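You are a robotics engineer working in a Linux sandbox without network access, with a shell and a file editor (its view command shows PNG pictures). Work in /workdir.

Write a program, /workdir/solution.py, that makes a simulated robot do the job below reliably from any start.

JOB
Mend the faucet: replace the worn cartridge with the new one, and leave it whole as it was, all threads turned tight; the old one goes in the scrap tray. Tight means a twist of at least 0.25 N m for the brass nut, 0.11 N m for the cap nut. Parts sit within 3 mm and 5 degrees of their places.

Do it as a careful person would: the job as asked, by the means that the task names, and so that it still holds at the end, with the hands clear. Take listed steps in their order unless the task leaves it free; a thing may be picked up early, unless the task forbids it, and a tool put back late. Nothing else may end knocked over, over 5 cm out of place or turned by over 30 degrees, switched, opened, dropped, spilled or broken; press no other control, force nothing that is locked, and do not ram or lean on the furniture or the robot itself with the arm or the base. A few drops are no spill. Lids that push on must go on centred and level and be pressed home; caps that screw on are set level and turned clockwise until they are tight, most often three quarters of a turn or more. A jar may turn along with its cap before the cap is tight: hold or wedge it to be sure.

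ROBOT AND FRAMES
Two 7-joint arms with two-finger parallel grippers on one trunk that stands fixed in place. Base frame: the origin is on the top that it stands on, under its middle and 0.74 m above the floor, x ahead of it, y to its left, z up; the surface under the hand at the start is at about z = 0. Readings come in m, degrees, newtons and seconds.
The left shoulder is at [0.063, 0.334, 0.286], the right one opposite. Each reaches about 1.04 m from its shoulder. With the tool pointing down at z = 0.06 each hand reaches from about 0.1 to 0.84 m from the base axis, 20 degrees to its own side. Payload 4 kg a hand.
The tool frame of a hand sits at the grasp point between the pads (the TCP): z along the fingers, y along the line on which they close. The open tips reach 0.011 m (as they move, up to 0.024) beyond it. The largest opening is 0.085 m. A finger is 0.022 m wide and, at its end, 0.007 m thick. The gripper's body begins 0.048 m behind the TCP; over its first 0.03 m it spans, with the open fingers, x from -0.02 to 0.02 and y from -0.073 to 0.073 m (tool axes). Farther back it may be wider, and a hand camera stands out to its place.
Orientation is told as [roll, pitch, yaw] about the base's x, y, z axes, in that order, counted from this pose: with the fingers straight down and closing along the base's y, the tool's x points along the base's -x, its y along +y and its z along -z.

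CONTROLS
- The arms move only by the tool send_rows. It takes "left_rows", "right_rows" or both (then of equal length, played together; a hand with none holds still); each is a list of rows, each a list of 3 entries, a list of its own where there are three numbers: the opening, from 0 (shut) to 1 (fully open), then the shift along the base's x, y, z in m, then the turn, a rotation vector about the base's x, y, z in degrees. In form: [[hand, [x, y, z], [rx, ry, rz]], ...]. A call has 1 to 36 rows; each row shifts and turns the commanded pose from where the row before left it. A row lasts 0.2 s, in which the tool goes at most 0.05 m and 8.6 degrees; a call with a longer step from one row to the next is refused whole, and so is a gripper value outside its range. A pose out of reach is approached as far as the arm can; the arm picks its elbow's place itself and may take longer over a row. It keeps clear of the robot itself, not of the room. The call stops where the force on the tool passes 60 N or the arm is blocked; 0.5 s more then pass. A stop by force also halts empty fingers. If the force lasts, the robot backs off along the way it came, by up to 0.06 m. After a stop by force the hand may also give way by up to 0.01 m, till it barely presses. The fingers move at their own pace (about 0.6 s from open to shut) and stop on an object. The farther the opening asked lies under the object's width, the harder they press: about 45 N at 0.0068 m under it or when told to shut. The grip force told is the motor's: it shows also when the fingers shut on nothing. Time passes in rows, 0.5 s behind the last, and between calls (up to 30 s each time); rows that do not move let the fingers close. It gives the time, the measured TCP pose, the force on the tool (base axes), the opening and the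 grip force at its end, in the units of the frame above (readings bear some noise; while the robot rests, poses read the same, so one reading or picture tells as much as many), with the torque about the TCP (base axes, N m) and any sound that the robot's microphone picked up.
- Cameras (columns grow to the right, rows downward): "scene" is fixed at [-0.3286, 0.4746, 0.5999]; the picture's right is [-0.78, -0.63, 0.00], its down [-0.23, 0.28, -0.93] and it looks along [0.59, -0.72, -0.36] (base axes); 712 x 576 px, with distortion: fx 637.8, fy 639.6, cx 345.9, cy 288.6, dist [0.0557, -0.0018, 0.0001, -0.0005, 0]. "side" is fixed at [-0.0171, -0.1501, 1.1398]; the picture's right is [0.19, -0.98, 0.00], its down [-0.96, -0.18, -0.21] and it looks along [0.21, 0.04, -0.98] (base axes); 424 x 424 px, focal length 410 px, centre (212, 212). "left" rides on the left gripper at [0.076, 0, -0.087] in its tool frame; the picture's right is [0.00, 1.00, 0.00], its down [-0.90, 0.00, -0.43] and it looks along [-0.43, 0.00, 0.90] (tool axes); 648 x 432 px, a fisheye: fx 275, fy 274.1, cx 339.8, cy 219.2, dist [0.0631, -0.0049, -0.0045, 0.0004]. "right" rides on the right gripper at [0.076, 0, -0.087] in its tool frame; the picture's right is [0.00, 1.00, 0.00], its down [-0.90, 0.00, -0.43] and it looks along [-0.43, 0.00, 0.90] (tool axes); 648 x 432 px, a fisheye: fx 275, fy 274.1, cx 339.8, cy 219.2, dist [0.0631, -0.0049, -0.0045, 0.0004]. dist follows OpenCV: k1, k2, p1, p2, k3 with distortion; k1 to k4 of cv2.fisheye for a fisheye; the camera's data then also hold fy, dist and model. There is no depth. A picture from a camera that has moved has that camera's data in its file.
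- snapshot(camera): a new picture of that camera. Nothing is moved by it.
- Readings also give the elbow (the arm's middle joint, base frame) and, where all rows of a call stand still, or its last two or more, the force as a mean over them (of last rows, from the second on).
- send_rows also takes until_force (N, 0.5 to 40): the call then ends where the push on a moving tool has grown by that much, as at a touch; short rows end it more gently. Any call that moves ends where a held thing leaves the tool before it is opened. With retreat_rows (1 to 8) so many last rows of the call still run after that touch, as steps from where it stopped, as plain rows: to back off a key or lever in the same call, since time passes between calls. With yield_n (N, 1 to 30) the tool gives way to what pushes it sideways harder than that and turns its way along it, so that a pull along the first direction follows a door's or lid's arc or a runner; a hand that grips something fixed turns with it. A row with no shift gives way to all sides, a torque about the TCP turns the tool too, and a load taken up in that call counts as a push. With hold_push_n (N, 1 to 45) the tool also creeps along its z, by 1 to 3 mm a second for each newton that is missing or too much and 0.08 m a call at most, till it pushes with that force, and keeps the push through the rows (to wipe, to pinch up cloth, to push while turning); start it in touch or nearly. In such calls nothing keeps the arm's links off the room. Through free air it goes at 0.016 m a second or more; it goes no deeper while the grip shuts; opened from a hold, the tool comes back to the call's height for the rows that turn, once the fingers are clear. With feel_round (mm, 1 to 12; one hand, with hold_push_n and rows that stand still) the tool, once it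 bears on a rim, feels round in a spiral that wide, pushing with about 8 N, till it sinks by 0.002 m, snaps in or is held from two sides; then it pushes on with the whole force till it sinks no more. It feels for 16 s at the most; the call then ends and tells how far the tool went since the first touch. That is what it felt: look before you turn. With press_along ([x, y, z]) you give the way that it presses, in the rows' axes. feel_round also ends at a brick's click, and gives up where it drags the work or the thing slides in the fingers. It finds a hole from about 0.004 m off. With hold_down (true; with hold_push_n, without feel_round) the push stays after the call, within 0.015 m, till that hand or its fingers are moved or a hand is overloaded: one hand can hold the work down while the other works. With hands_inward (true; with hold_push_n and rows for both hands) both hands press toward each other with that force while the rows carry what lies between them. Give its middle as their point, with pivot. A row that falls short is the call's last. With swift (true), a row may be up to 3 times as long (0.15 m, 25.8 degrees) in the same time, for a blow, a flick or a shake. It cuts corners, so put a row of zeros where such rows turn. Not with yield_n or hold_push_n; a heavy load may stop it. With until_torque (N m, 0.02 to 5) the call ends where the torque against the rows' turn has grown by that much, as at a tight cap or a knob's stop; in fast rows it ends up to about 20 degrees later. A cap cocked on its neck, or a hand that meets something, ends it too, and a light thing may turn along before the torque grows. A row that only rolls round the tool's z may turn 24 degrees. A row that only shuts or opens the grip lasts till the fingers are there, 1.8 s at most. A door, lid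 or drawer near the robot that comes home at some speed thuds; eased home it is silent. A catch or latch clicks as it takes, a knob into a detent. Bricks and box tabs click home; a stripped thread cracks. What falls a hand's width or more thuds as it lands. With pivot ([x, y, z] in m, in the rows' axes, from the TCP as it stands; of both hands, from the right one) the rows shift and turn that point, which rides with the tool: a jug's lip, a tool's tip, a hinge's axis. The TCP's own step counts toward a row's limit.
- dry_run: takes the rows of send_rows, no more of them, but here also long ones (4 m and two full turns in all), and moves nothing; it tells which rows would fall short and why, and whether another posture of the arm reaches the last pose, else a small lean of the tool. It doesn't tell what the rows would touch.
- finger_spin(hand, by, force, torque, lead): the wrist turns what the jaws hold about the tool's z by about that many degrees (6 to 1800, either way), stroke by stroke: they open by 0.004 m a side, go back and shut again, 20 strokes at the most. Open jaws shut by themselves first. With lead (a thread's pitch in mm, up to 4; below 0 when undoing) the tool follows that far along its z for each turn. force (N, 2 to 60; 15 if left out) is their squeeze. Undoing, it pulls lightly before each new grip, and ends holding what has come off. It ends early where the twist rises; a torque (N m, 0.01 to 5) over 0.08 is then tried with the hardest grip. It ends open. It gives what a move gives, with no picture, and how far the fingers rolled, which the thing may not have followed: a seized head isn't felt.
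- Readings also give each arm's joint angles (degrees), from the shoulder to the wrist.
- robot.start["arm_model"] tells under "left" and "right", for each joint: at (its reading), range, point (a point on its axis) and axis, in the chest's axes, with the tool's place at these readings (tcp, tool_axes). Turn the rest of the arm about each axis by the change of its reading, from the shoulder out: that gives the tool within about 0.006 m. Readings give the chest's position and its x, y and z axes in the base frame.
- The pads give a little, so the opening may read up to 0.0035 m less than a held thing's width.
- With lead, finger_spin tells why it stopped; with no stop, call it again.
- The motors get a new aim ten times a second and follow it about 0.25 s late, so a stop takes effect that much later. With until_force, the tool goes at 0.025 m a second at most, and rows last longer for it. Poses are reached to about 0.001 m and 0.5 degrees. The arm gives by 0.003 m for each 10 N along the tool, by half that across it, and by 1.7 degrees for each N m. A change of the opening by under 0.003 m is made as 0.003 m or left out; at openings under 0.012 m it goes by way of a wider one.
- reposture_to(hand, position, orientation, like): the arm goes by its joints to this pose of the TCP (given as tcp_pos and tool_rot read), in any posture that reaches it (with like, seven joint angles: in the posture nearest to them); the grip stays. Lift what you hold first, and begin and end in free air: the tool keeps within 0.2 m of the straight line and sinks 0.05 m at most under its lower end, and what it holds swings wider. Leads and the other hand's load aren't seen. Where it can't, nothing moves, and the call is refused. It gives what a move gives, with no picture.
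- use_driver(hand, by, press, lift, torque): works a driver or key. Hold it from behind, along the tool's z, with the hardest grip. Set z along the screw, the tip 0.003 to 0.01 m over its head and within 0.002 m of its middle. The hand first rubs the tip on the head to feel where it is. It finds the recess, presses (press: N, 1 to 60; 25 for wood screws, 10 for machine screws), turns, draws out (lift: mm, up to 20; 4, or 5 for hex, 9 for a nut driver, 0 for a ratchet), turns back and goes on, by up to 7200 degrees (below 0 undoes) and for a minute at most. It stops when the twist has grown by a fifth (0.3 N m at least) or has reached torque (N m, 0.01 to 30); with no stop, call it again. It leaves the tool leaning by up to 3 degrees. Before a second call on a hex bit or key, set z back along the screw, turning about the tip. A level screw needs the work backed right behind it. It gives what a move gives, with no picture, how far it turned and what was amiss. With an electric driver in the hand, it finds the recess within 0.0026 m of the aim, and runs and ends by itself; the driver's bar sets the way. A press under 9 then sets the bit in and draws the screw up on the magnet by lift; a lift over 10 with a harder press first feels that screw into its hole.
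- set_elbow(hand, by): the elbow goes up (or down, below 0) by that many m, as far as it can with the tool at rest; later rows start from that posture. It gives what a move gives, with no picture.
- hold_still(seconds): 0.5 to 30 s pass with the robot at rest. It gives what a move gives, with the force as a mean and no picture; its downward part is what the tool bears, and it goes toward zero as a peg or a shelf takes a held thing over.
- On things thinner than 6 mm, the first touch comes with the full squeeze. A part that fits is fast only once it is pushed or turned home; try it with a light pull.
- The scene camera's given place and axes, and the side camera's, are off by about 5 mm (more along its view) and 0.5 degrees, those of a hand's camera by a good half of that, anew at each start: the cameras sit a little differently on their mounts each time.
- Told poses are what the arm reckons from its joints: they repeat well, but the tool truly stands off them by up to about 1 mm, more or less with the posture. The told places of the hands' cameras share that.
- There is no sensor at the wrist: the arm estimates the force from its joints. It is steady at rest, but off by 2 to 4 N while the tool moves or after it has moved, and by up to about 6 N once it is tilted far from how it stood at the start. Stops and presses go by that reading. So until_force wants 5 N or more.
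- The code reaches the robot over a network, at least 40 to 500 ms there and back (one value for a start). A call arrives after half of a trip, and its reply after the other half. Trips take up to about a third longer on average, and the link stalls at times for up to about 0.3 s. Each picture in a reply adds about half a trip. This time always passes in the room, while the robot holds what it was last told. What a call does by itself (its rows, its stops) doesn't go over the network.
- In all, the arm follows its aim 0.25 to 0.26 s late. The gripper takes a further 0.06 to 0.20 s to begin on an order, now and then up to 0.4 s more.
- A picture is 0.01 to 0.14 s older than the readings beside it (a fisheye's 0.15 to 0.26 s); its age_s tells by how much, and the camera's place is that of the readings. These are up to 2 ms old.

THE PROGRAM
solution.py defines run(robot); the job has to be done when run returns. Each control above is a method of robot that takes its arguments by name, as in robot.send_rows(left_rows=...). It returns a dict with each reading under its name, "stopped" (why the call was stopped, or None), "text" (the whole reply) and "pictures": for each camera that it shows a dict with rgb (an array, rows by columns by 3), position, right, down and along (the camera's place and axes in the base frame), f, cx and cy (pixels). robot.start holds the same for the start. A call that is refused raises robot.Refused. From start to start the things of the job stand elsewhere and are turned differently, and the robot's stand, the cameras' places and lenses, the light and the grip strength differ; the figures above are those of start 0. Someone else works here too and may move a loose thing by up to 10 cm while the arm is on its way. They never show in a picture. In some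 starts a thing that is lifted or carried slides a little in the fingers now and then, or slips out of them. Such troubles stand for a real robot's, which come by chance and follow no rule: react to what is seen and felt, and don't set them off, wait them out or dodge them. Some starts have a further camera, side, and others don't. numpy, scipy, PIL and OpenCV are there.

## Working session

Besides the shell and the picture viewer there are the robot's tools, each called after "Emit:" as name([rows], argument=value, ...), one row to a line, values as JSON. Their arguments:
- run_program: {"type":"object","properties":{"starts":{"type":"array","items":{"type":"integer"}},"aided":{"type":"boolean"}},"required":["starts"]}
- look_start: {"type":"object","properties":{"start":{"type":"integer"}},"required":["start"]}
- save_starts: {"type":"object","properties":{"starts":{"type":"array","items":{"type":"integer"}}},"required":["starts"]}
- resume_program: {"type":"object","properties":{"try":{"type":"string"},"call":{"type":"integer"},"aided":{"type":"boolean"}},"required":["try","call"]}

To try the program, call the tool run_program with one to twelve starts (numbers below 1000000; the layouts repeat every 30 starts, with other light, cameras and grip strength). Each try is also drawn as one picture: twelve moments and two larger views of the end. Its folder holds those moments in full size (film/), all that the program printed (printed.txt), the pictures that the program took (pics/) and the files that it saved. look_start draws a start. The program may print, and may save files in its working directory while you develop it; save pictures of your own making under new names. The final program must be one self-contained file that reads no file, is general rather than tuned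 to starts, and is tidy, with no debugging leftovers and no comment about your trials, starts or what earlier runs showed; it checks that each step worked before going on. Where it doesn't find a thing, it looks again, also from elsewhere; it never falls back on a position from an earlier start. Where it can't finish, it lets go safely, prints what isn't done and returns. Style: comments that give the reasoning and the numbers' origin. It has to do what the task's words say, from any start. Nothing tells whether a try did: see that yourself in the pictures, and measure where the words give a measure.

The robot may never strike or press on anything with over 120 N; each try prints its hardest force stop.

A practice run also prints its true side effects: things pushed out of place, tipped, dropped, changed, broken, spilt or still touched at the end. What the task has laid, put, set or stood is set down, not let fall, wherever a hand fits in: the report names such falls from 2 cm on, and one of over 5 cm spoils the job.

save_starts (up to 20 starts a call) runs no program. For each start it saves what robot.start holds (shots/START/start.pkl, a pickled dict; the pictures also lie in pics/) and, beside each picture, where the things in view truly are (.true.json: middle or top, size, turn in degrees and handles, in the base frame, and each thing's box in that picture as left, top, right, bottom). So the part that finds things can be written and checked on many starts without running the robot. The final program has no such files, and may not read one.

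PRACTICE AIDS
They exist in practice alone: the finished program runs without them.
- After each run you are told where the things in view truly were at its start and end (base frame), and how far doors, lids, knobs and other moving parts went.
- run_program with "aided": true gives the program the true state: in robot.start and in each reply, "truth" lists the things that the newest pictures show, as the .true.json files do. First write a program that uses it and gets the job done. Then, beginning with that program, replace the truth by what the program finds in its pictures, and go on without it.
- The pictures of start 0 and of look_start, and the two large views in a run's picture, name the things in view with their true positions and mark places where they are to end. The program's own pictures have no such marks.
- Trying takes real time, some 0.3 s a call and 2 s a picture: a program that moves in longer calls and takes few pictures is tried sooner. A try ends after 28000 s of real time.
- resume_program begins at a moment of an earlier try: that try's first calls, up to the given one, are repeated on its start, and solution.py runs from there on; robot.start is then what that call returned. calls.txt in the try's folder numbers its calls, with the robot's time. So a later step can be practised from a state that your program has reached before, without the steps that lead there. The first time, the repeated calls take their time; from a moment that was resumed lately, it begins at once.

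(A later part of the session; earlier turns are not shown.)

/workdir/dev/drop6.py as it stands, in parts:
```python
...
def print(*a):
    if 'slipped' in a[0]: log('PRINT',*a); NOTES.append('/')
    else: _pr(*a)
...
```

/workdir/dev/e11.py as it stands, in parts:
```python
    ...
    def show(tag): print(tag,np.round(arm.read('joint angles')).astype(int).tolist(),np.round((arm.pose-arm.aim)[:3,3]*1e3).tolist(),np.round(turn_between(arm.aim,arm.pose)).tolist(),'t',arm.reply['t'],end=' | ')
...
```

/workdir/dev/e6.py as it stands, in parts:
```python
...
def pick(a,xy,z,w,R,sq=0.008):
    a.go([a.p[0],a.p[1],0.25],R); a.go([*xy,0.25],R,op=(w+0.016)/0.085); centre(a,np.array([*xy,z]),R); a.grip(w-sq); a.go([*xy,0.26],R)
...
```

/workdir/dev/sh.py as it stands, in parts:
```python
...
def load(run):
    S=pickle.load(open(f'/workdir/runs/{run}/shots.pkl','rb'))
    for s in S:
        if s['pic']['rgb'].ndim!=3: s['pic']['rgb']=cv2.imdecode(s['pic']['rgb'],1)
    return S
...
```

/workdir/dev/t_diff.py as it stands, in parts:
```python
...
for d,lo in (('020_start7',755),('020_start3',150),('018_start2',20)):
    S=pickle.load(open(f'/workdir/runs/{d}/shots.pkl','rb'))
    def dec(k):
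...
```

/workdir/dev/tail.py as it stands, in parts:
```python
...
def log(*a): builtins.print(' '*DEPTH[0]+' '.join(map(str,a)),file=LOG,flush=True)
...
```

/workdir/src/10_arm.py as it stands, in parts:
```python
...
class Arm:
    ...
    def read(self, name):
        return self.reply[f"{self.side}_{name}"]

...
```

Emit:
run_program(starts=[0,1,2,3,4,5,6,8,9,10,11,121], aided=true)

```text
start 0: the program ran to its end; ended at 261 s after 127 calls; force stops 0; side effects: mf lever is still touched; picture: runs/028_start0/film.png
truly, at the start (base frame, m): new cartridge middle [0.089, -0.229, 0.05], turned 107.0 degrees; trim dome middle [0.275, -0.2, 0.145], turned -90.0 degrees; faucet lever middle [0.275, -0.162, 0.176], turned -90.0 degrees; cap nut middle [0.275, -0.2, 0.197], turned -90.0 degrees; scrap top [0.376, -0.348, 0.004], turned -123.0 degrees; leaflet middle [0.554, -0.003, 0.133], turned -79.0 degrees; scrap tray middle [0.376, -0.348, 0.016], turned -123.0 degrees
truly, at the end (base frame, m): 
t=261 wall=820 [cap d261 z245] | / | >180(0)z9 | [lev d0 z208] | lever: something is in its way | lever: something is in its way | lever: the right arm was stopped: the pose is out of reach | lever: the right arm was stopped: the pose is out of reach | lever: the right arm was stopped: the pose is out of reach | lever: the right arm was stopped: the pose is out of reach | FAILED lever | CRASH Trouble('the right arm was stopped: the pose is out of reach')

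start 1: the program ran to its end; ended at 784 s after 350 calls; force stops 0; side effects: none; picture: runs/028_start1/film.png
truly, at the start (base frame, m): new cartridge middle [0.226, 0.006, 0.05], turned 70.0 degrees; trim dome middle [0.275, 0.15, 0.145], turned -90.0 degrees; faucet lever middle [0.275, 0.188, 0.176], turned -90.0 degrees; cap nut middle [0.275, 0.15, 0.197], turned -90.0 degrees; scrap top [0.052, 0.163, 0.004], turned -121.0 degrees; leaflet middle [0.562, 0.374, 0.133], turned -91.0 degrees; supply hose carton middle [0.65, -0.12, 0.038], turned -85.0 degrees
truly, at the end (base frame, m): new cartridge middle [0.275, 0.15, 0.148], turned 69.0 degrees; trim dome middle [0.275, 0.15, 0.145], turned -75.0 degrees; faucet lever middle [0.275, 0.187, 0.176], turned -90.0 degrees; cap nut middle [0.275, 0.15, 0.197], turned -18.0 degrees; worn cartridge middle [0.057, 0.16, 0.054], turned 1.0 degrees; scrap top [0.052, 0.163, 0.004], turned -121.0 degrees; scrap tray middle [0.052, 0.163, 0.016], turned -121.0 degrees; leaflet middle [0.562, 0.374, 0.133], turned -91.0 degrees
t=784 wall=2621 [lev d239 z65] | / | >11(11)z17 | [dom d273 z115] | / | >0(0)z9 | [wor d8 z189] | / | >0(0)z120 | [lev d266 z218] | / | >90(90)z20 | T0

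start 2: the program ran to its end; ended at 856 s after 385 calls; force stops 0; side effects: mf worn was dropped, not set down; picture: runs/028_start2/film.png
truly, at the start (base frame, m): new cartridge middle [0.457, -0.095, 0.05], turned 6.0 degrees; trim dome middle [0.325, -0.1, 0.145], turned -90.0 degrees; faucet lever middle [0.325, -0.062, 0.176], turned -90.0 degrees; cap nut middle [0.325, -0.1, 0.197], turned -90.0 degrees; scrap top [0.357, -0.332, 0.004], turned -91.0 degrees; scrap tray middle [0.357, -0.332, 0.016], turned -91.0 degrees
truly, at the end (base frame, m): new cartridge middle [0.325, -0.1, 0.148], turned 21.0 degrees; trim dome middle [0.325, -0.1, 0.145], turned -72.0 degrees; faucet lever middle [0.325, -0.062, 0.176], turned -90.0 degrees; cap nut middle [0.325, -0.1, 0.197], turned -27.0 degrees; worn cartridge middle [0.505, -0.184, 0.017], turned 133.0 degrees; scrap top [0.357, -0.332, 0.004], turned -91.0 degrees; scrap tray middle [0.357, -0.332, 0.016], turned -91.0 degrees; leaflet middle [0.635, 0.055, 0.133], turned -79.0 degrees
t=856 wall=2815 [cap d0 z242] | / | >0(0)z199 | [dom d224 z193] | / | >180(180)z23 | [wor d120 z245] | / | >90(90)z17 | worn cartridge: the fingers came down on something | >90(90)z17 | worn cartridge: the hand can't stand it up as it lies | FAILED worn cartridge | T90 | T0 | >0(0)z9

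start 3: the program ran to its end; ended at 769 s after 290 calls; force stops 0; side effects: none; picture: runs/028_start3/film.png
truly, at the start (base frame, m): new cartridge middle [0.166, -0.375, 0.05], turned 156.0 degrees; trim dome middle [0.225, -0.15, 0.145], turned -90.0 degrees; faucet lever middle [0.225, -0.112, 0.176], turned -90.0 degrees; cap nut middle [0.225, -0.15, 0.197], turned -90.0 degrees; scrap top [0.402, -0.3, 0.004], turned -86.0 degrees; leaflet middle [0.533, 0.112, 0.133], turned -101.0 degrees; supply hose carton middle [0.6, -0.42, 0.038], turned -85.0 degrees; scrap tray middle [0.402, -0.3, 0.016], turned -86.0 degrees
truly, at the end (base frame, m): 
t=769 wall=2428 [wor d0 z190] | / | >0(0)z120 | [cap d148 z245] | / | >180(0)z39 | cap nut: the hand can't stand it up as it lies | FAILED cap nut

start 4: the program ran to its end; ended at 1548 s after 768 calls; force stops 0; side effects: mf dome on the floor; mf worn was dropped, not set down; picture: runs/028_start4/film.png
truly, at the start (base frame, m): new cartridge middle [0.225, -0.363, 0.05], turned 159.0 degrees; trim dome middle [0.175, -0.2, 0.145], turned -90.0 degrees; faucet lever middle [0.175, -0.162, 0.176], turned -90.0 degrees; cap nut middle [0.175, -0.2, 0.197], turned -90.0 degrees; scrap top [0.341, -0.416, 0.004], turned -116.0 degrees; leaflet middle [0.44, -0.025, 0.133], turned -105.0 degrees; supply hose carton middle [0.55, -0.47, 0.038], turned -85.0 degrees; scrap tray middle [0.341, -0.416, 0.016], turned -116.0 degrees
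truly, at the end (base frame, m): new cartridge middle [0.175, -0.2, 0.148], turned 174.0 degrees; brass nut middle [0.175, -0.2, 0.139], turned -38.0 degrees; trim dome middle [4.86, -4.268, -0.713], turned -53.0 degrees; faucet lever middle [0.208, 0.116, 0.013], turned -23.0 degrees; cap nut middle [0.299, -0.56, 0.008], turned -116.0 degrees; worn cartridge middle [0.24, 0.148, 0.018], turned 74.0 degrees; scrap top [0.341, -0.416, 0.004], turned -116.0 degrees; leaflet middle [0.441, -0.025, 0.133], turned -105.0 degrees; scrap tray middle [0.341, -0.416, 0.016], turned -116.0 degrees
t=1542 wall=4509 [wor d0 z283] | / | >0(90)z120 | worn cartridge: the fingers shut to 11 mm, not on it | >0(90)z120 | worn cartridge: the fingers shut to 11 mm, not on it | >0(90)z120 | worn cartridge: the fingers shut to 11 mm, not on it | >0(90)z120 | worn cartridge: the fingers shut to 11 mm, not on it | >0(90)z120 | worn cartridge: the fingers shut to 11 mm, not on it | FAILED worn cartridge | [dom d51 z360] | / | >0(90)z138 | dome: the fingers shut to 48 mm, not on it | >0(90)z139 | dome: the fingers shut to 48 mm, not on it | CRASH RuntimeError('wall guard')

start 5: the program ran to its end; ended at 769 s after 356 calls; force stops 0; side effects: none; picture: runs/028_start5/film.png
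truly, at the start (base frame, m): new cartridge middle [0.283, -0.001, 0.05], turned 162.0 degrees; trim dome middle [0.325, 0.1, 0.145], turned -90.0 degrees; faucet lever middle [0.325, 0.138, 0.176], turned -90.0 degrees; cap nut middle [0.325, 0.1, 0.197], turned -90.0 degrees; scrap top [0.326, -0.153, 0.004], turned -79.0 degrees; leaflet middle [0.628, 0.248, 0.133], turned -85.0 degrees; scrap tray middle [0.326, -0.153, 0.016], turned -79.0 degrees
truly, at the end (base frame, m): new cartridge middle [0.325, 0.1, 0.148], turned 161.0 degrees; brass nut middle [0.325, 0.1, 0.139], turned -42.0 degrees; trim dome middle [0.385, -0.232, 0.029], turned -31.0 degrees; faucet lever middle [0.43, 0.027, 0.013], turned -90.0 degrees; cap nut middle [0.451, -0.08, 0.008], turned -55.0 degrees; worn cartridge middle [0.326, -0.148, 0.054], turned -108.0 degrees; scrap top [0.325, -0.152, 0.004], turned -80.0 degrees; leaflet middle [0.628, 0.248, 0.133], turned -85.0 degrees; scrap tray middle [0.325, -0.152, 0.016], turned -80.0 degrees
t=769 wall=2521 [lev d0 z208] | lever: something is in its way | lever: something is in its way | lever: something is in its way | lever: something is in its way | [dom d365 z245] | / | >0(0)z9 | [bra d454 z192] | / | >0(0)z9 | [wor d0 z186] | / | >0(0)z120 | [dom d380 z217] | / | dome: it is nowhere to be seen | FAILED dome

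start 6: the program ran to its end; ended at 1445 s after 590 calls; force stops 0; side effects: mf lever is still touched; picture: runs/028_start6/film.png
truly, at the start (base frame, m): new cartridge middle [0.139, -0.232, 0.05], turned -20.0 degrees; trim dome middle [0.225, -0.1, 0.145], turned -90.0 degrees; faucet lever middle [0.225, -0.062, 0.176], turned -90.0 degrees; cap nut middle [0.225, -0.1, 0.197], turned -90.0 degrees; scrap top [0.251, -0.292, 0.004], turned -109.0 degrees; leaflet middle [0.5, 0.184, 0.133], turned -98.0 degrees
truly, at the end (base frame, m): new cartridge middle [0.225, -0.1, 0.148], turned -21.0 degrees; trim dome middle [0.225, -0.1, 0.145], turned -68.0 degrees; faucet lever middle [0.226, -0.062, 0.177], turned -92.0 degrees; cap nut middle [0.36, -0.165, 0.008], turned -67.0 degrees; worn cartridge middle [0.268, -0.291, 0.054], turned -142.0 degrees; scrap top [0.264, -0.295, 0.004], turned -112.0 degrees; scrap tray middle [0.264, -0.295, 0.016], turned -112.0 degrees; leaflet middle [0.5, 0.184, 0.133], turned -98.0 degrees
t=1445 wall=4501 [dom d0 z160] | dome: something is in its way | dome: something is in its way | [bra d364 z245] | / | >180(0)z9 | T90 | T0 | [dom d247 z134] | / | >180(180)z23 | T90 | T180 | T90 | T180 | T90 | T0 | [lev d183 z245] | / | >90(90)z20 | T90 | T0 | CRASH RuntimeError('wall guard')

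start 8: the program ran to its end; ended at 795 s after 348 calls; force stops 0; side effects: none; picture: runs/028_start8/film.png
truly, at the start (base frame, m): new cartridge middle [0.404, -0.218, 0.05], turned 168.0 degrees; trim dome middle [0.275, -0.25, 0.145], turned -90.0 degrees; faucet lever middle [0.275, -0.212, 0.176], turned -90.0 degrees; cap nut middle [0.275, -0.25, 0.197], turned -90.0 degrees; scrap top [0.296, -0.548, 0.004], turned -65.0 degrees; leaflet middle [0.546, 0.057, 0.133], turned -92.0 degrees; scrap tray middle [0.296, -0.548, 0.016], turned -65.0 degrees
truly, at the end (base frame, m): new cartridge middle [0.275, -0.25, 0.148], turned 167.0 degrees; trim dome middle [0.275, -0.25, 0.145], turned -90.0 degrees; faucet lever middle [0.275, -0.213, 0.176], turned -91.0 degrees; cap nut middle [0.275, -0.25, 0.197], turned -30.0 degrees; worn cartridge middle [0.298, -0.54, 0.054], turned 179.0 degrees; scrap top [0.296, -0.548, 0.004], turned -65.0 degrees; scrap tray middle [0.296, -0.548, 0.016], turned -65.0 degrees; leaflet middle [0.546, 0.057, 0.133], turned -92.0 degrees
t=795 wall=2701 [bra d64 z245] | / | >0(0)z39 | [wor d33 z245] | / | >90(90)z17 | T90 | T0

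start 9: the program ran to its end; ended at 838 s after 379 calls; force stops 0; side effects: none; picture: runs/028_start9/film.png
truly, at the start (base frame, m): new cartridge middle [0.261, -0.366, 0.05], turned 79.0 degrees; trim dome middle [0.275, -0.25, 0.145], turned -90.0 degrees; faucet lever middle [0.275, -0.212, 0.176], turned -90.0 degrees; cap nut middle [0.275, -0.25, 0.197], turned -90.0 degrees; scrap top [0.316, -0.524, 0.004], turned -87.0 degrees; leaflet middle [0.544, -0.034, 0.133], turned -86.0 degrees; scrap tray middle [0.316, -0.524, 0.016], turned -87.0 degrees
truly, at the end (base frame, m): new cartridge middle [0.275, -0.25, 0.148], turned 108.0 degrees; brass nut middle [0.46, -0.482, 0.024], turned -180.0 degrees; trim dome middle [0.29, 0.14, 0.016], turned -44.0 degrees; faucet lever middle [0.214, 0.076, 0.013], turned -44.0 degrees; cap nut middle [0.428, -0.36, 0.008], turned -78.0 degrees; worn cartridge middle [0.313, -0.521, 0.054], turned -132.0 degrees; scrap top [0.316, -0.524, 0.004], turned -87.0 degrees; leaflet middle [0.544, -0.034, 0.133], turned -86.0 degrees
t=838 wall=2597 [bra d290 z139] | / | >180(0)z9 | brass nut: it is nowhere to be seen | FAILED brass nut

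start 10: the program ran to its end; ended at 919 s after 386 calls; force stops 0; side effects: none; picture: runs/028_start10/film.png
truly, at the start (base frame, m): new cartridge middle [0.052, -0.16, 0.05], turned 26.0 degrees; trim dome middle [0.225, -0.2, 0.145], turned -90.0 degrees; faucet lever middle [0.225, -0.162, 0.176], turned -90.0 degrees; cap nut middle [0.225, -0.2, 0.197], turned -90.0 degrees; scrap top [0.265, -0.392, 0.004], turned -36.0 degrees; leaflet middle [0.472, 0.064, 0.133], turned -72.0 degrees; scrap tray middle [0.265, -0.392, 0.016], turned -36.0 degrees
truly, at the end (base frame, m): new cartridge middle [0.225, -0.2, 0.148], turned -34.0 degrees; trim dome middle [0.225, -0.2, 0.145], turned -61.0 degrees; faucet lever middle [0.225, -0.162, 0.176], turned -90.0 degrees; cap nut middle [0.225, -0.2, 0.197], turned -86.0 degrees; worn cartridge middle [0.266, -0.386, 0.054], turned -157.0 degrees; scrap top [0.265, -0.392, 0.004], turned -36.0 degrees; scrap tray middle [0.265, -0.392, 0.016], turned -36.0 degrees; leaflet middle [0.472, 0.064, 0.133], turned -72.0 degrees
t=919 wall=3024 [dom d392 z116] | / | >0(0)z9 | [dom d423 z134] | / | >0(0)z9 | [cap d149 z245] | / | >180(180)z9 | T90 | T0

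start 11: the program ran to its end; ended at 902 s after 407 calls; force stops 0; side effects: mf lever was dropped, not set down; mf worn was dropped, not set down; picture: runs/028_start11/film.png
truly, at the start (base frame, m): new cartridge middle [0.413, -0.01, 0.05], turned -175.0 degrees; trim dome middle [0.325, 0.0, 0.145], turned -90.0 degrees; faucet lever middle [0.325, 0.038, 0.176], turned -90.0 degrees; cap nut middle [0.325, 0.0, 0.197], turned -90.0 degrees; scrap top [0.211, -0.197, 0.004], turned -108.0 degrees
truly, at the end (base frame, m): new cartridge middle [0.325, 0.0, 0.148], turned -161.0 degrees; trim dome middle [0.325, 0.0, 0.145], turned -90.0 degrees; faucet lever middle [0.326, 0.037, 0.176], turned -91.0 degrees; cap nut middle [0.325, 0.0, 0.197], turned -43.0 degrees; worn cartridge middle [0.176, -0.152, 0.042], turned -94.0 degrees; scrap top [0.21, -0.196, 0.004], turned -108.0 degrees; scrap tray middle [0.21, -0.196, 0.016], turned -108.0 degrees; leaflet middle [0.631, 0.176, 0.133], turned -90.0 degrees
t=902 wall=2986 [lev d223 z245] | / | >0(0)z13 | [wor d185 z245] | / | >0(0)z26 | / | worn cartridge: it is nowhere to be seen | FAILED worn cartridge | [lev d164 z245] | / | >0(0)z13

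start 121: the program ran to its end; ended at 1198 s after 498 calls; force stops 0; side effects: mf lever was dropped, not set down; mf nut was dropped, not set down; picture: runs/028_start121/film.png
truly, at the start (base frame, m): new cartridge middle [0.226, 0.006, 0.05], turned 70.0 degrees; trim dome middle [0.275, 0.15, 0.145], turned -90.0 degrees; faucet lever middle [0.275, 0.188, 0.176], turned -90.0 degrees; cap nut middle [0.275, 0.15, 0.197], turned -90.0 degrees; scrap top [0.052, 0.163, 0.004], turned -121.0 degrees; leaflet middle [0.562, 0.374, 0.133], turned -91.0 degrees; supply hose carton middle [0.65, -0.12, 0.038], turned -85.0 degrees
truly, at the end (base frame, m): new cartridge middle [0.275, 0.15, 0.148], turned 69.0 degrees; trim dome middle [0.275, 0.15, 0.145], turned -89.0 degrees; faucet lever middle [0.276, 0.187, 0.176], turned -91.0 degrees; cap nut middle [0.275, 0.15, 0.197], turned -27.0 degrees; worn cartridge middle [0.044, 0.166, 0.054], turned 17.0 degrees; scrap top [0.052, 0.163, 0.004], turned -121.0 degrees; scrap tray middle [0.052, 0.163, 0.016], turned -121.0 degrees; leaflet middle [0.563, 0.374, 0.133], turned -91.0 degrees
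t=1198 wall=3771 [cap d0 z236] | / | >0(0)z199 | [lev d33 z245] | / | >11(11)z17 | / | >0(0)z144 | [wor d8 z186] | / | >0(0)z120 | [bra d341 z190] | / | >0(0)z9 | lever: the right arm was stopped: the pose is out of reach | [lev d149 z245] | / | >0(0)z13
```

```bash
cd /workdir; show(){ f=runs/028_start$1/log.txt; n=$(grep -n "DROP $2" $f | sed -n "${4:-1}p" | cut -d: -f1); sed -n "$((n-${5:-2})),$((n+$3))p" $f | sed 's/, /,/g' | cut -c1-${6:-185}; }; echo "== 0"; show 0 lever 42 1 4
```

```text
== 0
   t 197.1 [275.0,-200.1,244.7] e [0.3,-0.2,-0.3] [-0.1,0.0,-90.4] F [1.1,1.7,0.2] Tz -0.05 op 0.0604 g 0.0 j [-102,3,-130,121,3,61,59] 
   CLOSE_ON lever
    t 200.3 [274.7,-199.6,188.6] e [-0.0,0.3,0.3] [0.0,-0.1,-90.3] F [1.4,0.1,-0.6] Tz -0.01 op 0.0604 g 0.1 j [-103,-5,-126,128,-5,49,70] 
    t 201.5 [274.7,-199.5,188.7] e [-0.0,0.4,0.4] [-0.1,-0.1,-90.3] F [1.1,0.1,-0.2] Tz -0.01 op 0.04 g 45.0 j [-103,-5,-126,128,-5,49,70] 
   DROP lever [274.7,-199.9,208.3]
   t 206.1 [274.6,-200.0,208.0] e [0.0,0.0,0.0] [0.0,-0.1,-90.3] F [2.3,0.9,-0.8] Tz -0.09 op 0.04 g 45.0 j [-100,-2,-126,126,-2,53,65] 
 CARRY
  t 207.3 [275.0,-200.2,245.5] e [0.4,-0.2,0.5] [0.0,-0.2,-90.3] F [1.7,1.3,-1.6] Tz 0.0 op 0.04 g 44.7 j [-97,3,-127,121,3,61,59] 
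  t 208.2 [275.0,-200.2,245.3] e [0.4,-0.2,0.2] [0.0,-0.2,-90.3] F [1.7,1.4,-1.6] Tz -0.02 op 0.04 g 45.2 j [-97,3,-127,121,3,61,59] 
  t 210.8 [239.6,100.1,245.0] e [-0.4,0.1,0.0] [-0.1,0.1,-59.9] F [0.4,1.4,-1.5] Tz -0.03 op 0.04 g 44.4 j [-93,-28,-145,86,-16,71,70] 
  SHOT 14
  find_in_hand lever d [-0.9,-0.0,3.1] [0.0,-7.4,-0.0] share 0.34 [241.1,97.9,216.7] yaw 120.1 tilt 7.3 TRUE [0.275,-0.162] yaw -90.0 tilt 0 z [0.163,0.189] (0.4s)
 PUT_DOWN
  t 213.4 [240.6,100.2,65.8] e [0.6,0.2,0.5] [-0.1,0.1,-60.0] F [1.1,2.0,-0.5] Tz 0.04 op 0.04 g 45.0 j [-97,-41,-152,100,-27,45,79] 
  t 215.6 [239.8,99.9,43.0] e [-0.2,-0.1,23.7] [-0.1,0.1,-59.9] F [1.3,1.2,1.3] Tz -0.03 op 0.04 g 44.6 j [-98,-44,-152,101,-29,42,81] r8: TOUCH
  t 216.8 [240.0,100.0,42.9] e [0.0,0.0,23.6] [-0.1,0.1,-60.0] F [1.2,1.4,1.1] Tz -0.05 op 0.04 g 45.1 j [-98,-44,-152,101,-29,42,81] r3: TOUCH
PRINT lever: something is in its way
LET_GO
 CARRY
  t 219.0 [239.6,100.0,246.0] e [-0.4,0.0,1.0] [-0.1,0.1,-59.9] F [2.4,0.0,-1.5] Tz -0.08 op 0.04 g 44.8 j [-92,-28,-144,86,-17,72,71] 
  t 220.3 [240.5,100.0,245.6] e [0.5,0.0,0.2] [-0.1,0.1,-59.9] F [2.4,-0.8,-1.6] Tz -0.16 op 0.04 g 45.2 j [-99,-26,-155,86,-12,70,66] 
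  t 221.8 [240.3,100.2,360.4] e [0.3,0.2,0.4] [-0.1,0.1,-59.9] F [1.3,0.9,-1.6] Tz -0.08 op 0.04 g 44.8 j [-94,-24,-145,69,-14,91,67] 
  t 226.2 [350.3,-499.7,359.5] e [0.3,0.3,-0.5] [0.3,0.3,-150.1] F [0.2,1.1,-2.8] Tz 0.0 op 0.04 g 44.6 j [-153,-10,-109,92,-9,84,75] 
  t 227.6 [349.9,-499.8,245.1] e [-0.1,0.2,0.1] [0.0,0.1,-150.2] F [1.1,1.8,-1.0] Tz -0.08 op 0.04 g 44.9 j [-160,-17,-112,109,-18,66,84] 
  SHOT 15
  find_in_hand lever d [-0.8,-0.0,4.1] [-0.0,-4.0,0.2] share 0.31 [348.6,-500.4,215.6] yaw 29.6 tilt 3.9 TRUE [0.275,-0.162] yaw -90.0 tilt 0 z [0.163,0.189] (0.3s)
 PUT_DOWN
  t 230.1 [349.7,-499.6,65.2] e [-0.3,0.4,-0.1] [0.1,0.1,-150.2] F [1.6,1.8,-1.0] Tz -0.05 op 0.04 g 44.3 j [-172,-42,-120,125,-54,46,118] 
  t 232.3 [349.9,-499.7,43.0] e [-0.1,0.3,23.7] [0.0,0.1,-150.2] F [0.8,2.4,0.1] Tz 0.05 op 0.04 g 45.1 j [-173,-46,-120,126,-60,46,124] r8: TOUCH
  t 233.4 [350.0,-499.6,43.0] e [-0.0,0.4,23.7] [0.1,0.2,-150.2] F [1.8,2.4,-0.6] Tz 0.0 op 0.04 g 44.6 j [-173,-46,-120,126,-60,46,124] r2: TOUCH
PRINT lever: something is in its way
LET_GO
 CARRY
  t 235.6 [349.9,-500.0,245.8] e [-0.1,-0.0,0.8] [0.0,0.2,-150.2] F [1.6,2.1,-1.4] Tz 0.02 op 0.04 g 45.1 j [-152,-28,-93,108,-30,72,99] 
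  t 237.2 [349.9,-500.0,245.6] e [-0.1,-0.0,0.4] [0.0,0.2,-150.2] F [1.3,1.4,-1.5] Tz -0.08 op 0.04 g 45.3 j [-161,-16,-114,109,-17,65,83] 
  t 238.7 [279.6,-579.7,244.5] e [-0.4,0.3,-0.5] [-0.1,0.0,-165.1] F [-0.2,2.3,-3.0] Tz -0.17 op 0.04 g 44.8 j [-174,-20,-104,109,-21,67,92] 
  SHOT 16
  find_in_hand lever d [-0.4,-0.0,2.2] [0.0,-11.1,-0.1] share 0.35 [276.8,-580.3,217.3] yaw 15.0 tilt 11.1 TRUE [0.275,-0.162] yaw -90.0 tilt 0 z [0.163,0.189] (0.4s)
 PUT_DOWN
  t 240.5 [280.1,-579.5,190.9] e [2.4,1.1,123.6] [0.2,3.6,-165.0] F [1.0,2.3,-1.5] Tz 0.03 op 0.04 g 45.1 j [-175,-42,-86,117,-47,75,123] the pose is out of reach right hand out of reac
  t 241.7 [279.5,-580.5,245.1] e [-0.5,-0.5,0.2] [-0.1,0.1,-165.1] F [0.7,1.4,-0.9] Tz -0.09 op 0.04 g 44.7 j [-171,-41,-80,109,-40,82,116] 
PRINT lever: the right arm was stopped: the pose is out of reach
LET_GO
 CARRY
  t 243.4 [280.1,-581.0,245.4] e [0.1,-1.0,0.5] [-0.1,0.1,-165.1] F [0.4,0.7,-2.0] Tz -0.14 op 0.04 g 45.2 j [-174,-21,-103,109,-22,68,93] 
  t 244.9 [277.8,-581.3,245.3] e [0.1,-0.7,0.3] [-0.1,11.0,-165.3] F [-0.2,0.3,-0.9] Tz 0.01 op 0.04 g 45.0 j [-176,-28,-88,113,-40,76,117] 
  SHOT 17
```

```bash
cd /workdir; cat > dev/show.sh <<'E'
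# show.sh RUN_startN 'pattern' lines [nth] [before] [width]
f=runs/$1/log.txt; n=$(grep -n "$2" $f | sed -n "${4:-1}p" | cut -d: -f1); sed -n "$((n-${5:-0})),\$p" $f | if [ -z "$ALL" ]; then grep -v "^ *t [0-9].*\] $"; else cat; fi | head -$3 | sed 's/, /,/g; s/^ *//' | cut -c1-${6:-200}
E
echo "== 2"; sh dev/show.sh 028_start2 "DROP worn" 48; echo "== 3"; sh dev/show.sh 028_start3 "DROP cap" 25
```

```text
== 2
DROP worn cartridge [362.8,-213.3,245.0]
PRINT worn cartridge: it slipped out of the fingers
LET_GO
SEARCH worn cartridge
SHOT 20
find_loose new cartridge None share 0.00 TRUE [0.457,-0.095] yaw 6.0 tilt 0 z [0.0,0.1] views 1 lies 2 pts 19358 (0.3s)
find_loose worn cartridge [468.3,-218.6,17.2] yaw -133.5 tilt 90.0 share 0.58 TRUE [0.503,-0.183] yaw 136.0 tilt 90 z [-0.007,0.042] views 1 lies 2 pts 19239 (3.5s)
EXAMINE worn cartridge
SHOT 21
SHOT 22
find_loose worn cartridge [468.4,-218.4,17.2] yaw -133.9 tilt 90.0 share 0.60 TRUE [0.503,-0.183] yaw 136.0 tilt 90 z [-0.007,0.042] views 2 lies 2 pts 523 (1.5s)
SCRAP worn cartridge
TAKE worn cartridge
TURN_OVER worn cartridge
plan_turn worn cartridge cost 0.176 tilts 6 6 end [302.0,210.0,17.2] yaw 137.5 tilt 90.0 (2.4s)
CLOSE_ON worn cartridge
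t 375.1 [484.6,-203.8,38.3] e [1.8,-0.3,9.1] [0.5,6.3,-134.1] F [0.7,0.0,3.4] Tz -0.02 op 0.0553 g 0.1 j [-1,40,-22,112,26,26,7] r12: TOUCH
t 376.4 [487.5,-203.9,37.5] e [4.7,-0.4,8.3] [1.3,6.5,-134.2] F [0.6,0.8,1.8] Tz -0.07 op 0.0553 g 0.3 j [0,40,-21,112,26,26,6] r3: TOUCH
PRINT worn cartridge: the fingers came down on something
LET_GO
SEARCH worn cartridge
SHOT 23
find_loose new cartridge None share 0.00 TRUE [0.457,-0.095] yaw 6.0 tilt 0 z [0.0,0.1] views 1 lies 2 pts 19164 (0.2s)
find_loose worn cartridge [467.9,-217.4,17.2] yaw -136.2 tilt 90.0 share 0.62 TRUE [0.505,-0.184] yaw 133.0 tilt 90 z [-0.007,0.041] views 1 lies 2 pts 19244 (2.7s)
EXAMINE worn cartridge
SHOT 24
SHOT 25
find_loose worn cartridge [468.7,-217.7,17.2] yaw -136.5 tilt 90.0 share 0.56 TRUE [0.505,-0.184] yaw 133.0 tilt 90 z [-0.007,0.041] views 2 lies 2 pts 524 (1.2s)
SCRAP worn cartridge
TAKE worn cartridge
TURN_OVER worn cartridge
plan_turn worn cartridge cost 1.000 (0.1s)
PRINT worn cartridge: the hand can't stand it up as it lies
FAILED worn cartridge TRUE [0.505,-0.184] yaw 133.0 tilt 90 z [-0.007,0.041]
LET_GO
FIT new cartridge
TAKE new cartridge
plan new cartridge tilt 0 roll 29 (0.4s)
SHOT 26
find_loose new cartridge [456.9,-94.4,0.0] yaw -0.0 tilt 0.0 share 0.77 TRUE [0.457,-0.095] yaw 6.0 tilt 0 z [0.0,0.1] views 1 lies 1 pts 4085 (0.2s)
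plan new cartridge tilt 0 roll 44 (0.2s)
SHOT 27
find_loose new cartridge [456.2,-94.8,0.0] yaw -0.0 tilt 0.0 share 0.83 TRUE [0.457,-0.095] yaw 6.0 tilt 0 z [0.0,0.1] views 1 lies 1 pts 289 (0.2s)
CLOSE_ON new cartridge
SET_ON new cartridge
CARRY
SHOT 28
find_in_hand new cartridge d [0.1,0.0,1.4] [0.0,0.2,0.0] share 0.79 [325.0,-100.5,172.1] yaw -90.3 tilt 0.2 TRUE [0.325,-0.1] yaw 21.0 tilt 0 z [0.173,0.274] (0.2s)
== 3
DROP cap nut [265.8,-7.8,245.0]
PRINT cap nut: it slipped out of the fingers
LET_GO
SEARCH cap nut
SHOT 38
find_loose cap nut [334.8,-300.2,13.2] yaw -162.4 tilt 90.0 share 0.52 TRUE [0.261,0.15] yaw -11.0 tilt 0 z [0.219,0.234] views 1 lies 3 pts 34740 (0.7s)
EXAMINE cap nut
SHOT 39
SHOT 40
find_loose cap nut [348.3,-264.8,13.2] yaw 9.4 tilt 90.0 share 0.28 TRUE [0.261,0.15] yaw -11.0 tilt 0 z [0.219,0.234] views 2 lies 3 pts 1225 (1.4s)
find_loose cap nut [334.3,-280.3,17.2] yaw -162.1 tilt 90.0 share 0.46 TRUE [0.261,0.15] yaw -11.0 tilt 0 z [0.219,0.234] views 1 lies 3 pts 34644 (1.1s)
EXAMINE cap nut
SHOT 41
SHOT 42
find_loose cap nut [360.8,-292.2,17.2] yaw 3.7 tilt 90.0 share 0.38 TRUE [0.261,0.15] yaw -11.0 tilt 0 z [0.219,0.234] views 2 lies 3 pts 1089 (1.3s)
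SHOT 43
find_loose cap nut [180.4,-40.9,44.8] yaw -180.0 tilt 180.0 share 0.65 TRUE [0.261,0.15] yaw -11.0 tilt 0 z [0.219,0.234] views 1 lies 3 pts 35030 (0.9s)
EXAMINE cap nut
SHOT 44
SHOT 45
find_loose cap nut [179.2,-40.2,44.8] yaw -180.0 tilt 180.0 share 0.64 TRUE [0.261,0.15] yaw -11.0 tilt 0 z [0.219,0.234] views 2 lies 3 pts 529 (1.3s)
FIT cap nut
TAKE cap nut
TURN_OVER cap nut
plan_turn cap nut cost 1.000 (15.1s)
```

```bash
cd /workdir; python - <<'E'
import glob,re,numpy as np
for f in sorted(glob.glob('runs/02[38]_start*/log.txt')):
    J=[[int(x) for x in m.split(',')] for m in re.findall(r' j \[([-\d, ]+)\]',open(f).read())][2:]
    J=np.array(J); print(f[5:-8],len(J),'j1',J[:,0].min(),J[:,0].max(),'j2min',J[:,1].min(),'|j3|max',np.abs(J[:,2]).max(),'share>90 %.2f'%(np.abs(J[:,2])>90).mean())
E
```

```text
023_start100 232 j1 -59 61 j2min -41 |j3|max 63 share>90 0.00
023_start101 236 j1 -9 89 j2min -4 |j3|max 66 share>90 0.00
023_start102 236 j1 9 90 j2min -4 |j3|max 61 share>90 0.00
023_start103 263 j1 -3 98 j2min -13 |j3|max 63 share>90 0.00
023_start104 231 j1 -56 61 j2min -16 |j3|max 45 share>90 0.00
023_start105 247 j1 10 94 j2min -3 |j3|max 61 share>90 0.00
023_start106 241 j1 -10 127 j2min -32 |j3|max 94 share>90 0.00
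023_start107 245 j1 -46 96 j2min -3 |j3|max 71 share>90 0.00
023_start108 237 j1 -58 107 j2min -4 |j3|max 78 share>90 0.00
023_start109 240 j1 10 88 j2min -3 |j3|max 61 share>90 0.00
023_start110 237 j1 10 93 j2min -3 |j3|max 63 share>90 0.00
023_start111 249 j1 -14 95 j2min -3 |j3|max 68 share>90 0.00
028_start0 100 j1 -176 41 j2min -46 |j3|max 174 share>90 0.80
028_start1 290 j1 -30 109 j2min -4 |j3|max 60 share>90 0.00
028_start10 324 j1 -176 54 j2min -44 |j3|max 154 share>90 0.10
028_start11 331 j1 -23 87 j2min -9 |j3|max 69 share>90 0.00
028_start121 403 j1 16 95 j2min -3 |j3|max 58 share>90 0.00
028_start2 325 j1 -38 94 j2min -2 |j3|max 58 share>90 0.00
028_start3 238 j1 -27 56 j2min -9 |j3|max 75 share>90 0.00
028_start4 598 j1 -50 143 j2min -42 |j3|max 144 share>90 0.02
028_start5 280 j1 -2 91 j2min -5 |j3|max 59 share>90 0.00
028_start6 503 j1 -86 146 j2min -77 |j3|max 146 share>90 0.04
028_start8 294 j1 -47 88 j2min -11 |j3|max 78 share>90 0.00
028_start9 294 j1 -61 94 j2min -12 |j3|max 66 share>90 0.00
```

```bash
cd /workdir; cat dev/sh.py | head -30; cat > dev/pick.py <<'E'
# pick.py out run:shot run:shot ... -> montage of logged shots
import sys,pickle,cv2,numpy as np
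ims=[];C={}
for a in sys.argv[2:]:
    d,k=a.split(':'); S=C.setdefault(d,None) or pickle.load(open(f'/workdir/runs/{d}/shots.pkl','rb')); C[d]=S
    im=cv2.imdecode(S[int(k)]['pic']['rgb'],1)[...,::-1].copy(); cv2.putText(im,a,(5,18),0,0.6,(0,255,255),2); ims.append(im)
ims+=[ims[0]*0]*(len(ims)%2)
cv2.imwrite(sys.argv[1],np.vstack([np.hstack(ims[k:k+2]) for k in range(0,len(ims),2)]))
E
python dev/pick.py tmp/a.png 028_start2:21 028_start2:22 028_start3:44 028_start3:45; echo "== 4"; sh dev/show.sh 028_start4 "DROP worn" 45 1 3 170
```

```text
# helpers to load the saved views
import pickle,cv2,numpy as np
def load(run):
    S=pickle.load(open(f'/workdir/runs/{run}/shots.pkl','rb'))
    for s in S:
        if s['pic']['rgb'].ndim!=3: s['pic']['rgb']=cv2.imdecode(s['pic']['rgb'],1)
    return S
def sheet(ims,out,nc,sc=1,labels=None):
    o=[]
    for k,im in enumerate(ims):
        if im.ndim==2: im=np.dstack([im]*3)
        im=np.ascontiguousarray(np.clip(im,0,255).astype(np.uint8)[:,:,::-1])
        if sc!=1: im=cv2.resize(im,None,fx=sc,fy=sc,interpolation=cv2.INTER_CUBIC if sc>1 else cv2.INTER_AREA)
        if labels: cv2.putText(im,str(labels[k]),(4,14),0,0.5,(0,0,255),1)
        o.append(im)
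    h=max(i.shape[0] for i in o); w=max(i.shape[1] for i in o)
    o=[cv2.copyMakeBorder(i,0,h-i.shape[0],0,w-i.shape[1],0) for i in o]
    while len(o)%nc: o.append(np.zeros_like(o[0]))
    cv2.imwrite(out,np.vstack([np.hstack(o[i:i+nc]) for i in range(0,len(o),nc)]))
== 4
CARRY
DROP worn cartridge [174.6,-199.7,283.3]
PRINT worn cartridge: it slipped out of the fingers
LET_GO
SEARCH worn cartridge
SHOT 17
find_on_faucet worn cartridge [176.1,-198.3,98.0] yaw 90.0 tilt 0.0 share 0.46 TRUE [0.24,0.148] yaw 74.0 tilt 90 z [-0.002,0.037] (0.1s)
SHOT 18
find_loose new cartridge None share 0.00 TRUE [0.225,-0.363] yaw 159.0 tilt 0 z [0.0,0.1] views 1 lies 2 pts 21651 (0.4s)
find_loose worn cartridge [284.5,84.3,17.2] yaw -14.5 tilt 90.0 share 0.32 TRUE [0.24,0.148] yaw 74.0 tilt 90 z [-0.002,0.037] views 1 lies 2 pts 21530 (2.3s)
SHOT 19
find_loose worn cartridge [153.5,-182.4,30.0] yaw 0.0 tilt 0.0 share 0.29 TRUE [0.24,0.148] yaw 74.0 tilt 90 z [-0.002,0.037] views 1 lies 2 pts 20985 (1.8s)
SHOT 20
find_loose worn cartridge [287.3,-491.4,17.2] yaw 97.2 tilt 90.0 share 0.26 TRUE [0.24,0.148] yaw 74.0 tilt 90 z [-0.002,0.037] views 1 lies 2 pts 33723 (2.0s)
SHOT 21
find_loose worn cartridge [271.4,96.7,17.2] yaw -22.3 tilt 90.0 share 0.33 TRUE [0.24,0.148] yaw 74.0 tilt 90 z [-0.002,0.037] views 1 lies 2 pts 33122 (2.6s)
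SHOT 22
find_loose new cartridge None share 0.00 TRUE [0.225,-0.363] yaw 159.0 tilt 0 z [0.0,0.1] views 1 lies 2 pts 33865 (0.5s)
find_loose worn cartridge [271.0,97.5,17.2] yaw -33.1 tilt 90.0 share 0.36 TRUE [0.24,0.148] yaw 74.0 tilt 90 z [-0.002,0.037] views 1 lies 2 pts 33612 (2.6s)
SHOT 23
find_loose worn cartridge [292.7,114.7,17.2] yaw 4.7 tilt 90.0 share 0.26 TRUE [0.24,0.148] yaw 74.0 tilt 90 z [-0.002,0.037] views 1 lies 2 pts 33062 (1.9s)
SHOT 24
find_loose worn cartridge [158.2,112.3,17.2] yaw 152.7 tilt 90.0 share 0.36 TRUE [0.24,0.148] yaw 74.0 tilt 90 z [-0.002,0.037] views 1 lies 2 pts 18261 (1.3s)
SHOT 25
find_loose worn cartridge [316.5,-544.4,0.0] yaw -0.0 tilt 0.0 share 0.45 TRUE [0.24,0.148] yaw 74.0 tilt 90 z [-0.002,0.037] views 1 lies 2 pts 19069 (1.1s)
EXAMINE worn cartridge
SHOT 26
SHOT 27
find_loose worn cartridge [327.8,-529.8,17.2] yaw -122.7 tilt 90.0 share 0.08 TRUE [0.24,0.148] yaw 74.0 tilt 90 z [-0.002,0.037] views 2 lies 2 pts 377 (0.5s)
find_loose worn cartridge [-10.0,-117.9,17.2] yaw -128.0 tilt 90.0 share 0.28 TRUE [0.24,0.148] yaw 74.0 tilt 90 z [-0.002,0.037] views 1 lies 2 pts 19040 (1.7s)
SHOT 28
find_loose worn cartridge [233.7,180.0,17.2] yaw 86.7 tilt 90.0 share 0.34 TRUE [0.24,0.148] yaw 74.0 tilt 90 z [-0.002,0.037] views 1 lies 2 pts 18908 (1.0s)
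SHOT 29
find_loose worn cartridge [367.1,-93.9,0.0] yaw -0.0 tilt 0.0 share 0.32 TRUE [0.24,0.148] yaw 74.0 tilt 90 z [-0.002,0.037] views 1 lies 1 pts 19983 (0.5s)
SHOT 30
find_loose worn cartridge [372.3,-93.5,0.0] yaw -0.0 tilt 0.0 share 0.37 TRUE [0.24,0.148] yaw 74.0 tilt 90 z [-0.002,0.037] views 1 lies 1 pts 20766 (0.5s)
SHOT 31
find_loose worn cartridge [579.9,-51.4,0.0] yaw 0.0 tilt 0.0 share 0.39 TRUE [0.24,0.148] yaw 74.0 tilt 90 z [-0.002,0.037] views 1 lies 1 pts 19648 (0.5s)
SHOT 32
find_loose worn cartridge [235.5,-154.4,30.0] yaw -0.0 tilt 0.0 share 0.34 TRUE [0.24,0.148] yaw 74.0 tilt 90 z [-0.002,0.037] views 1 lies 1 pts 19205 (0.5s)
SHOT 33
find_loose worn cartridge [201.0,-228.1,30.0] yaw 0.0 tilt 0.0 share 0.31 TRUE [0.24,0.148] yaw 74.0 tilt 90 z [-0.002,0.037] views 1 lies 1 pts 18354 (0.4s)
SHOT 34
find_loose worn cartridge [685.3,-284.9,0.0] yaw 0.0 tilt 0.0 share 0.24 TRUE [0.24,0.148] yaw 74.0 tilt 90 z [-0.002,0.037] views 1 lies 1 pts 15425 (0.4s)
SHOT 35
```

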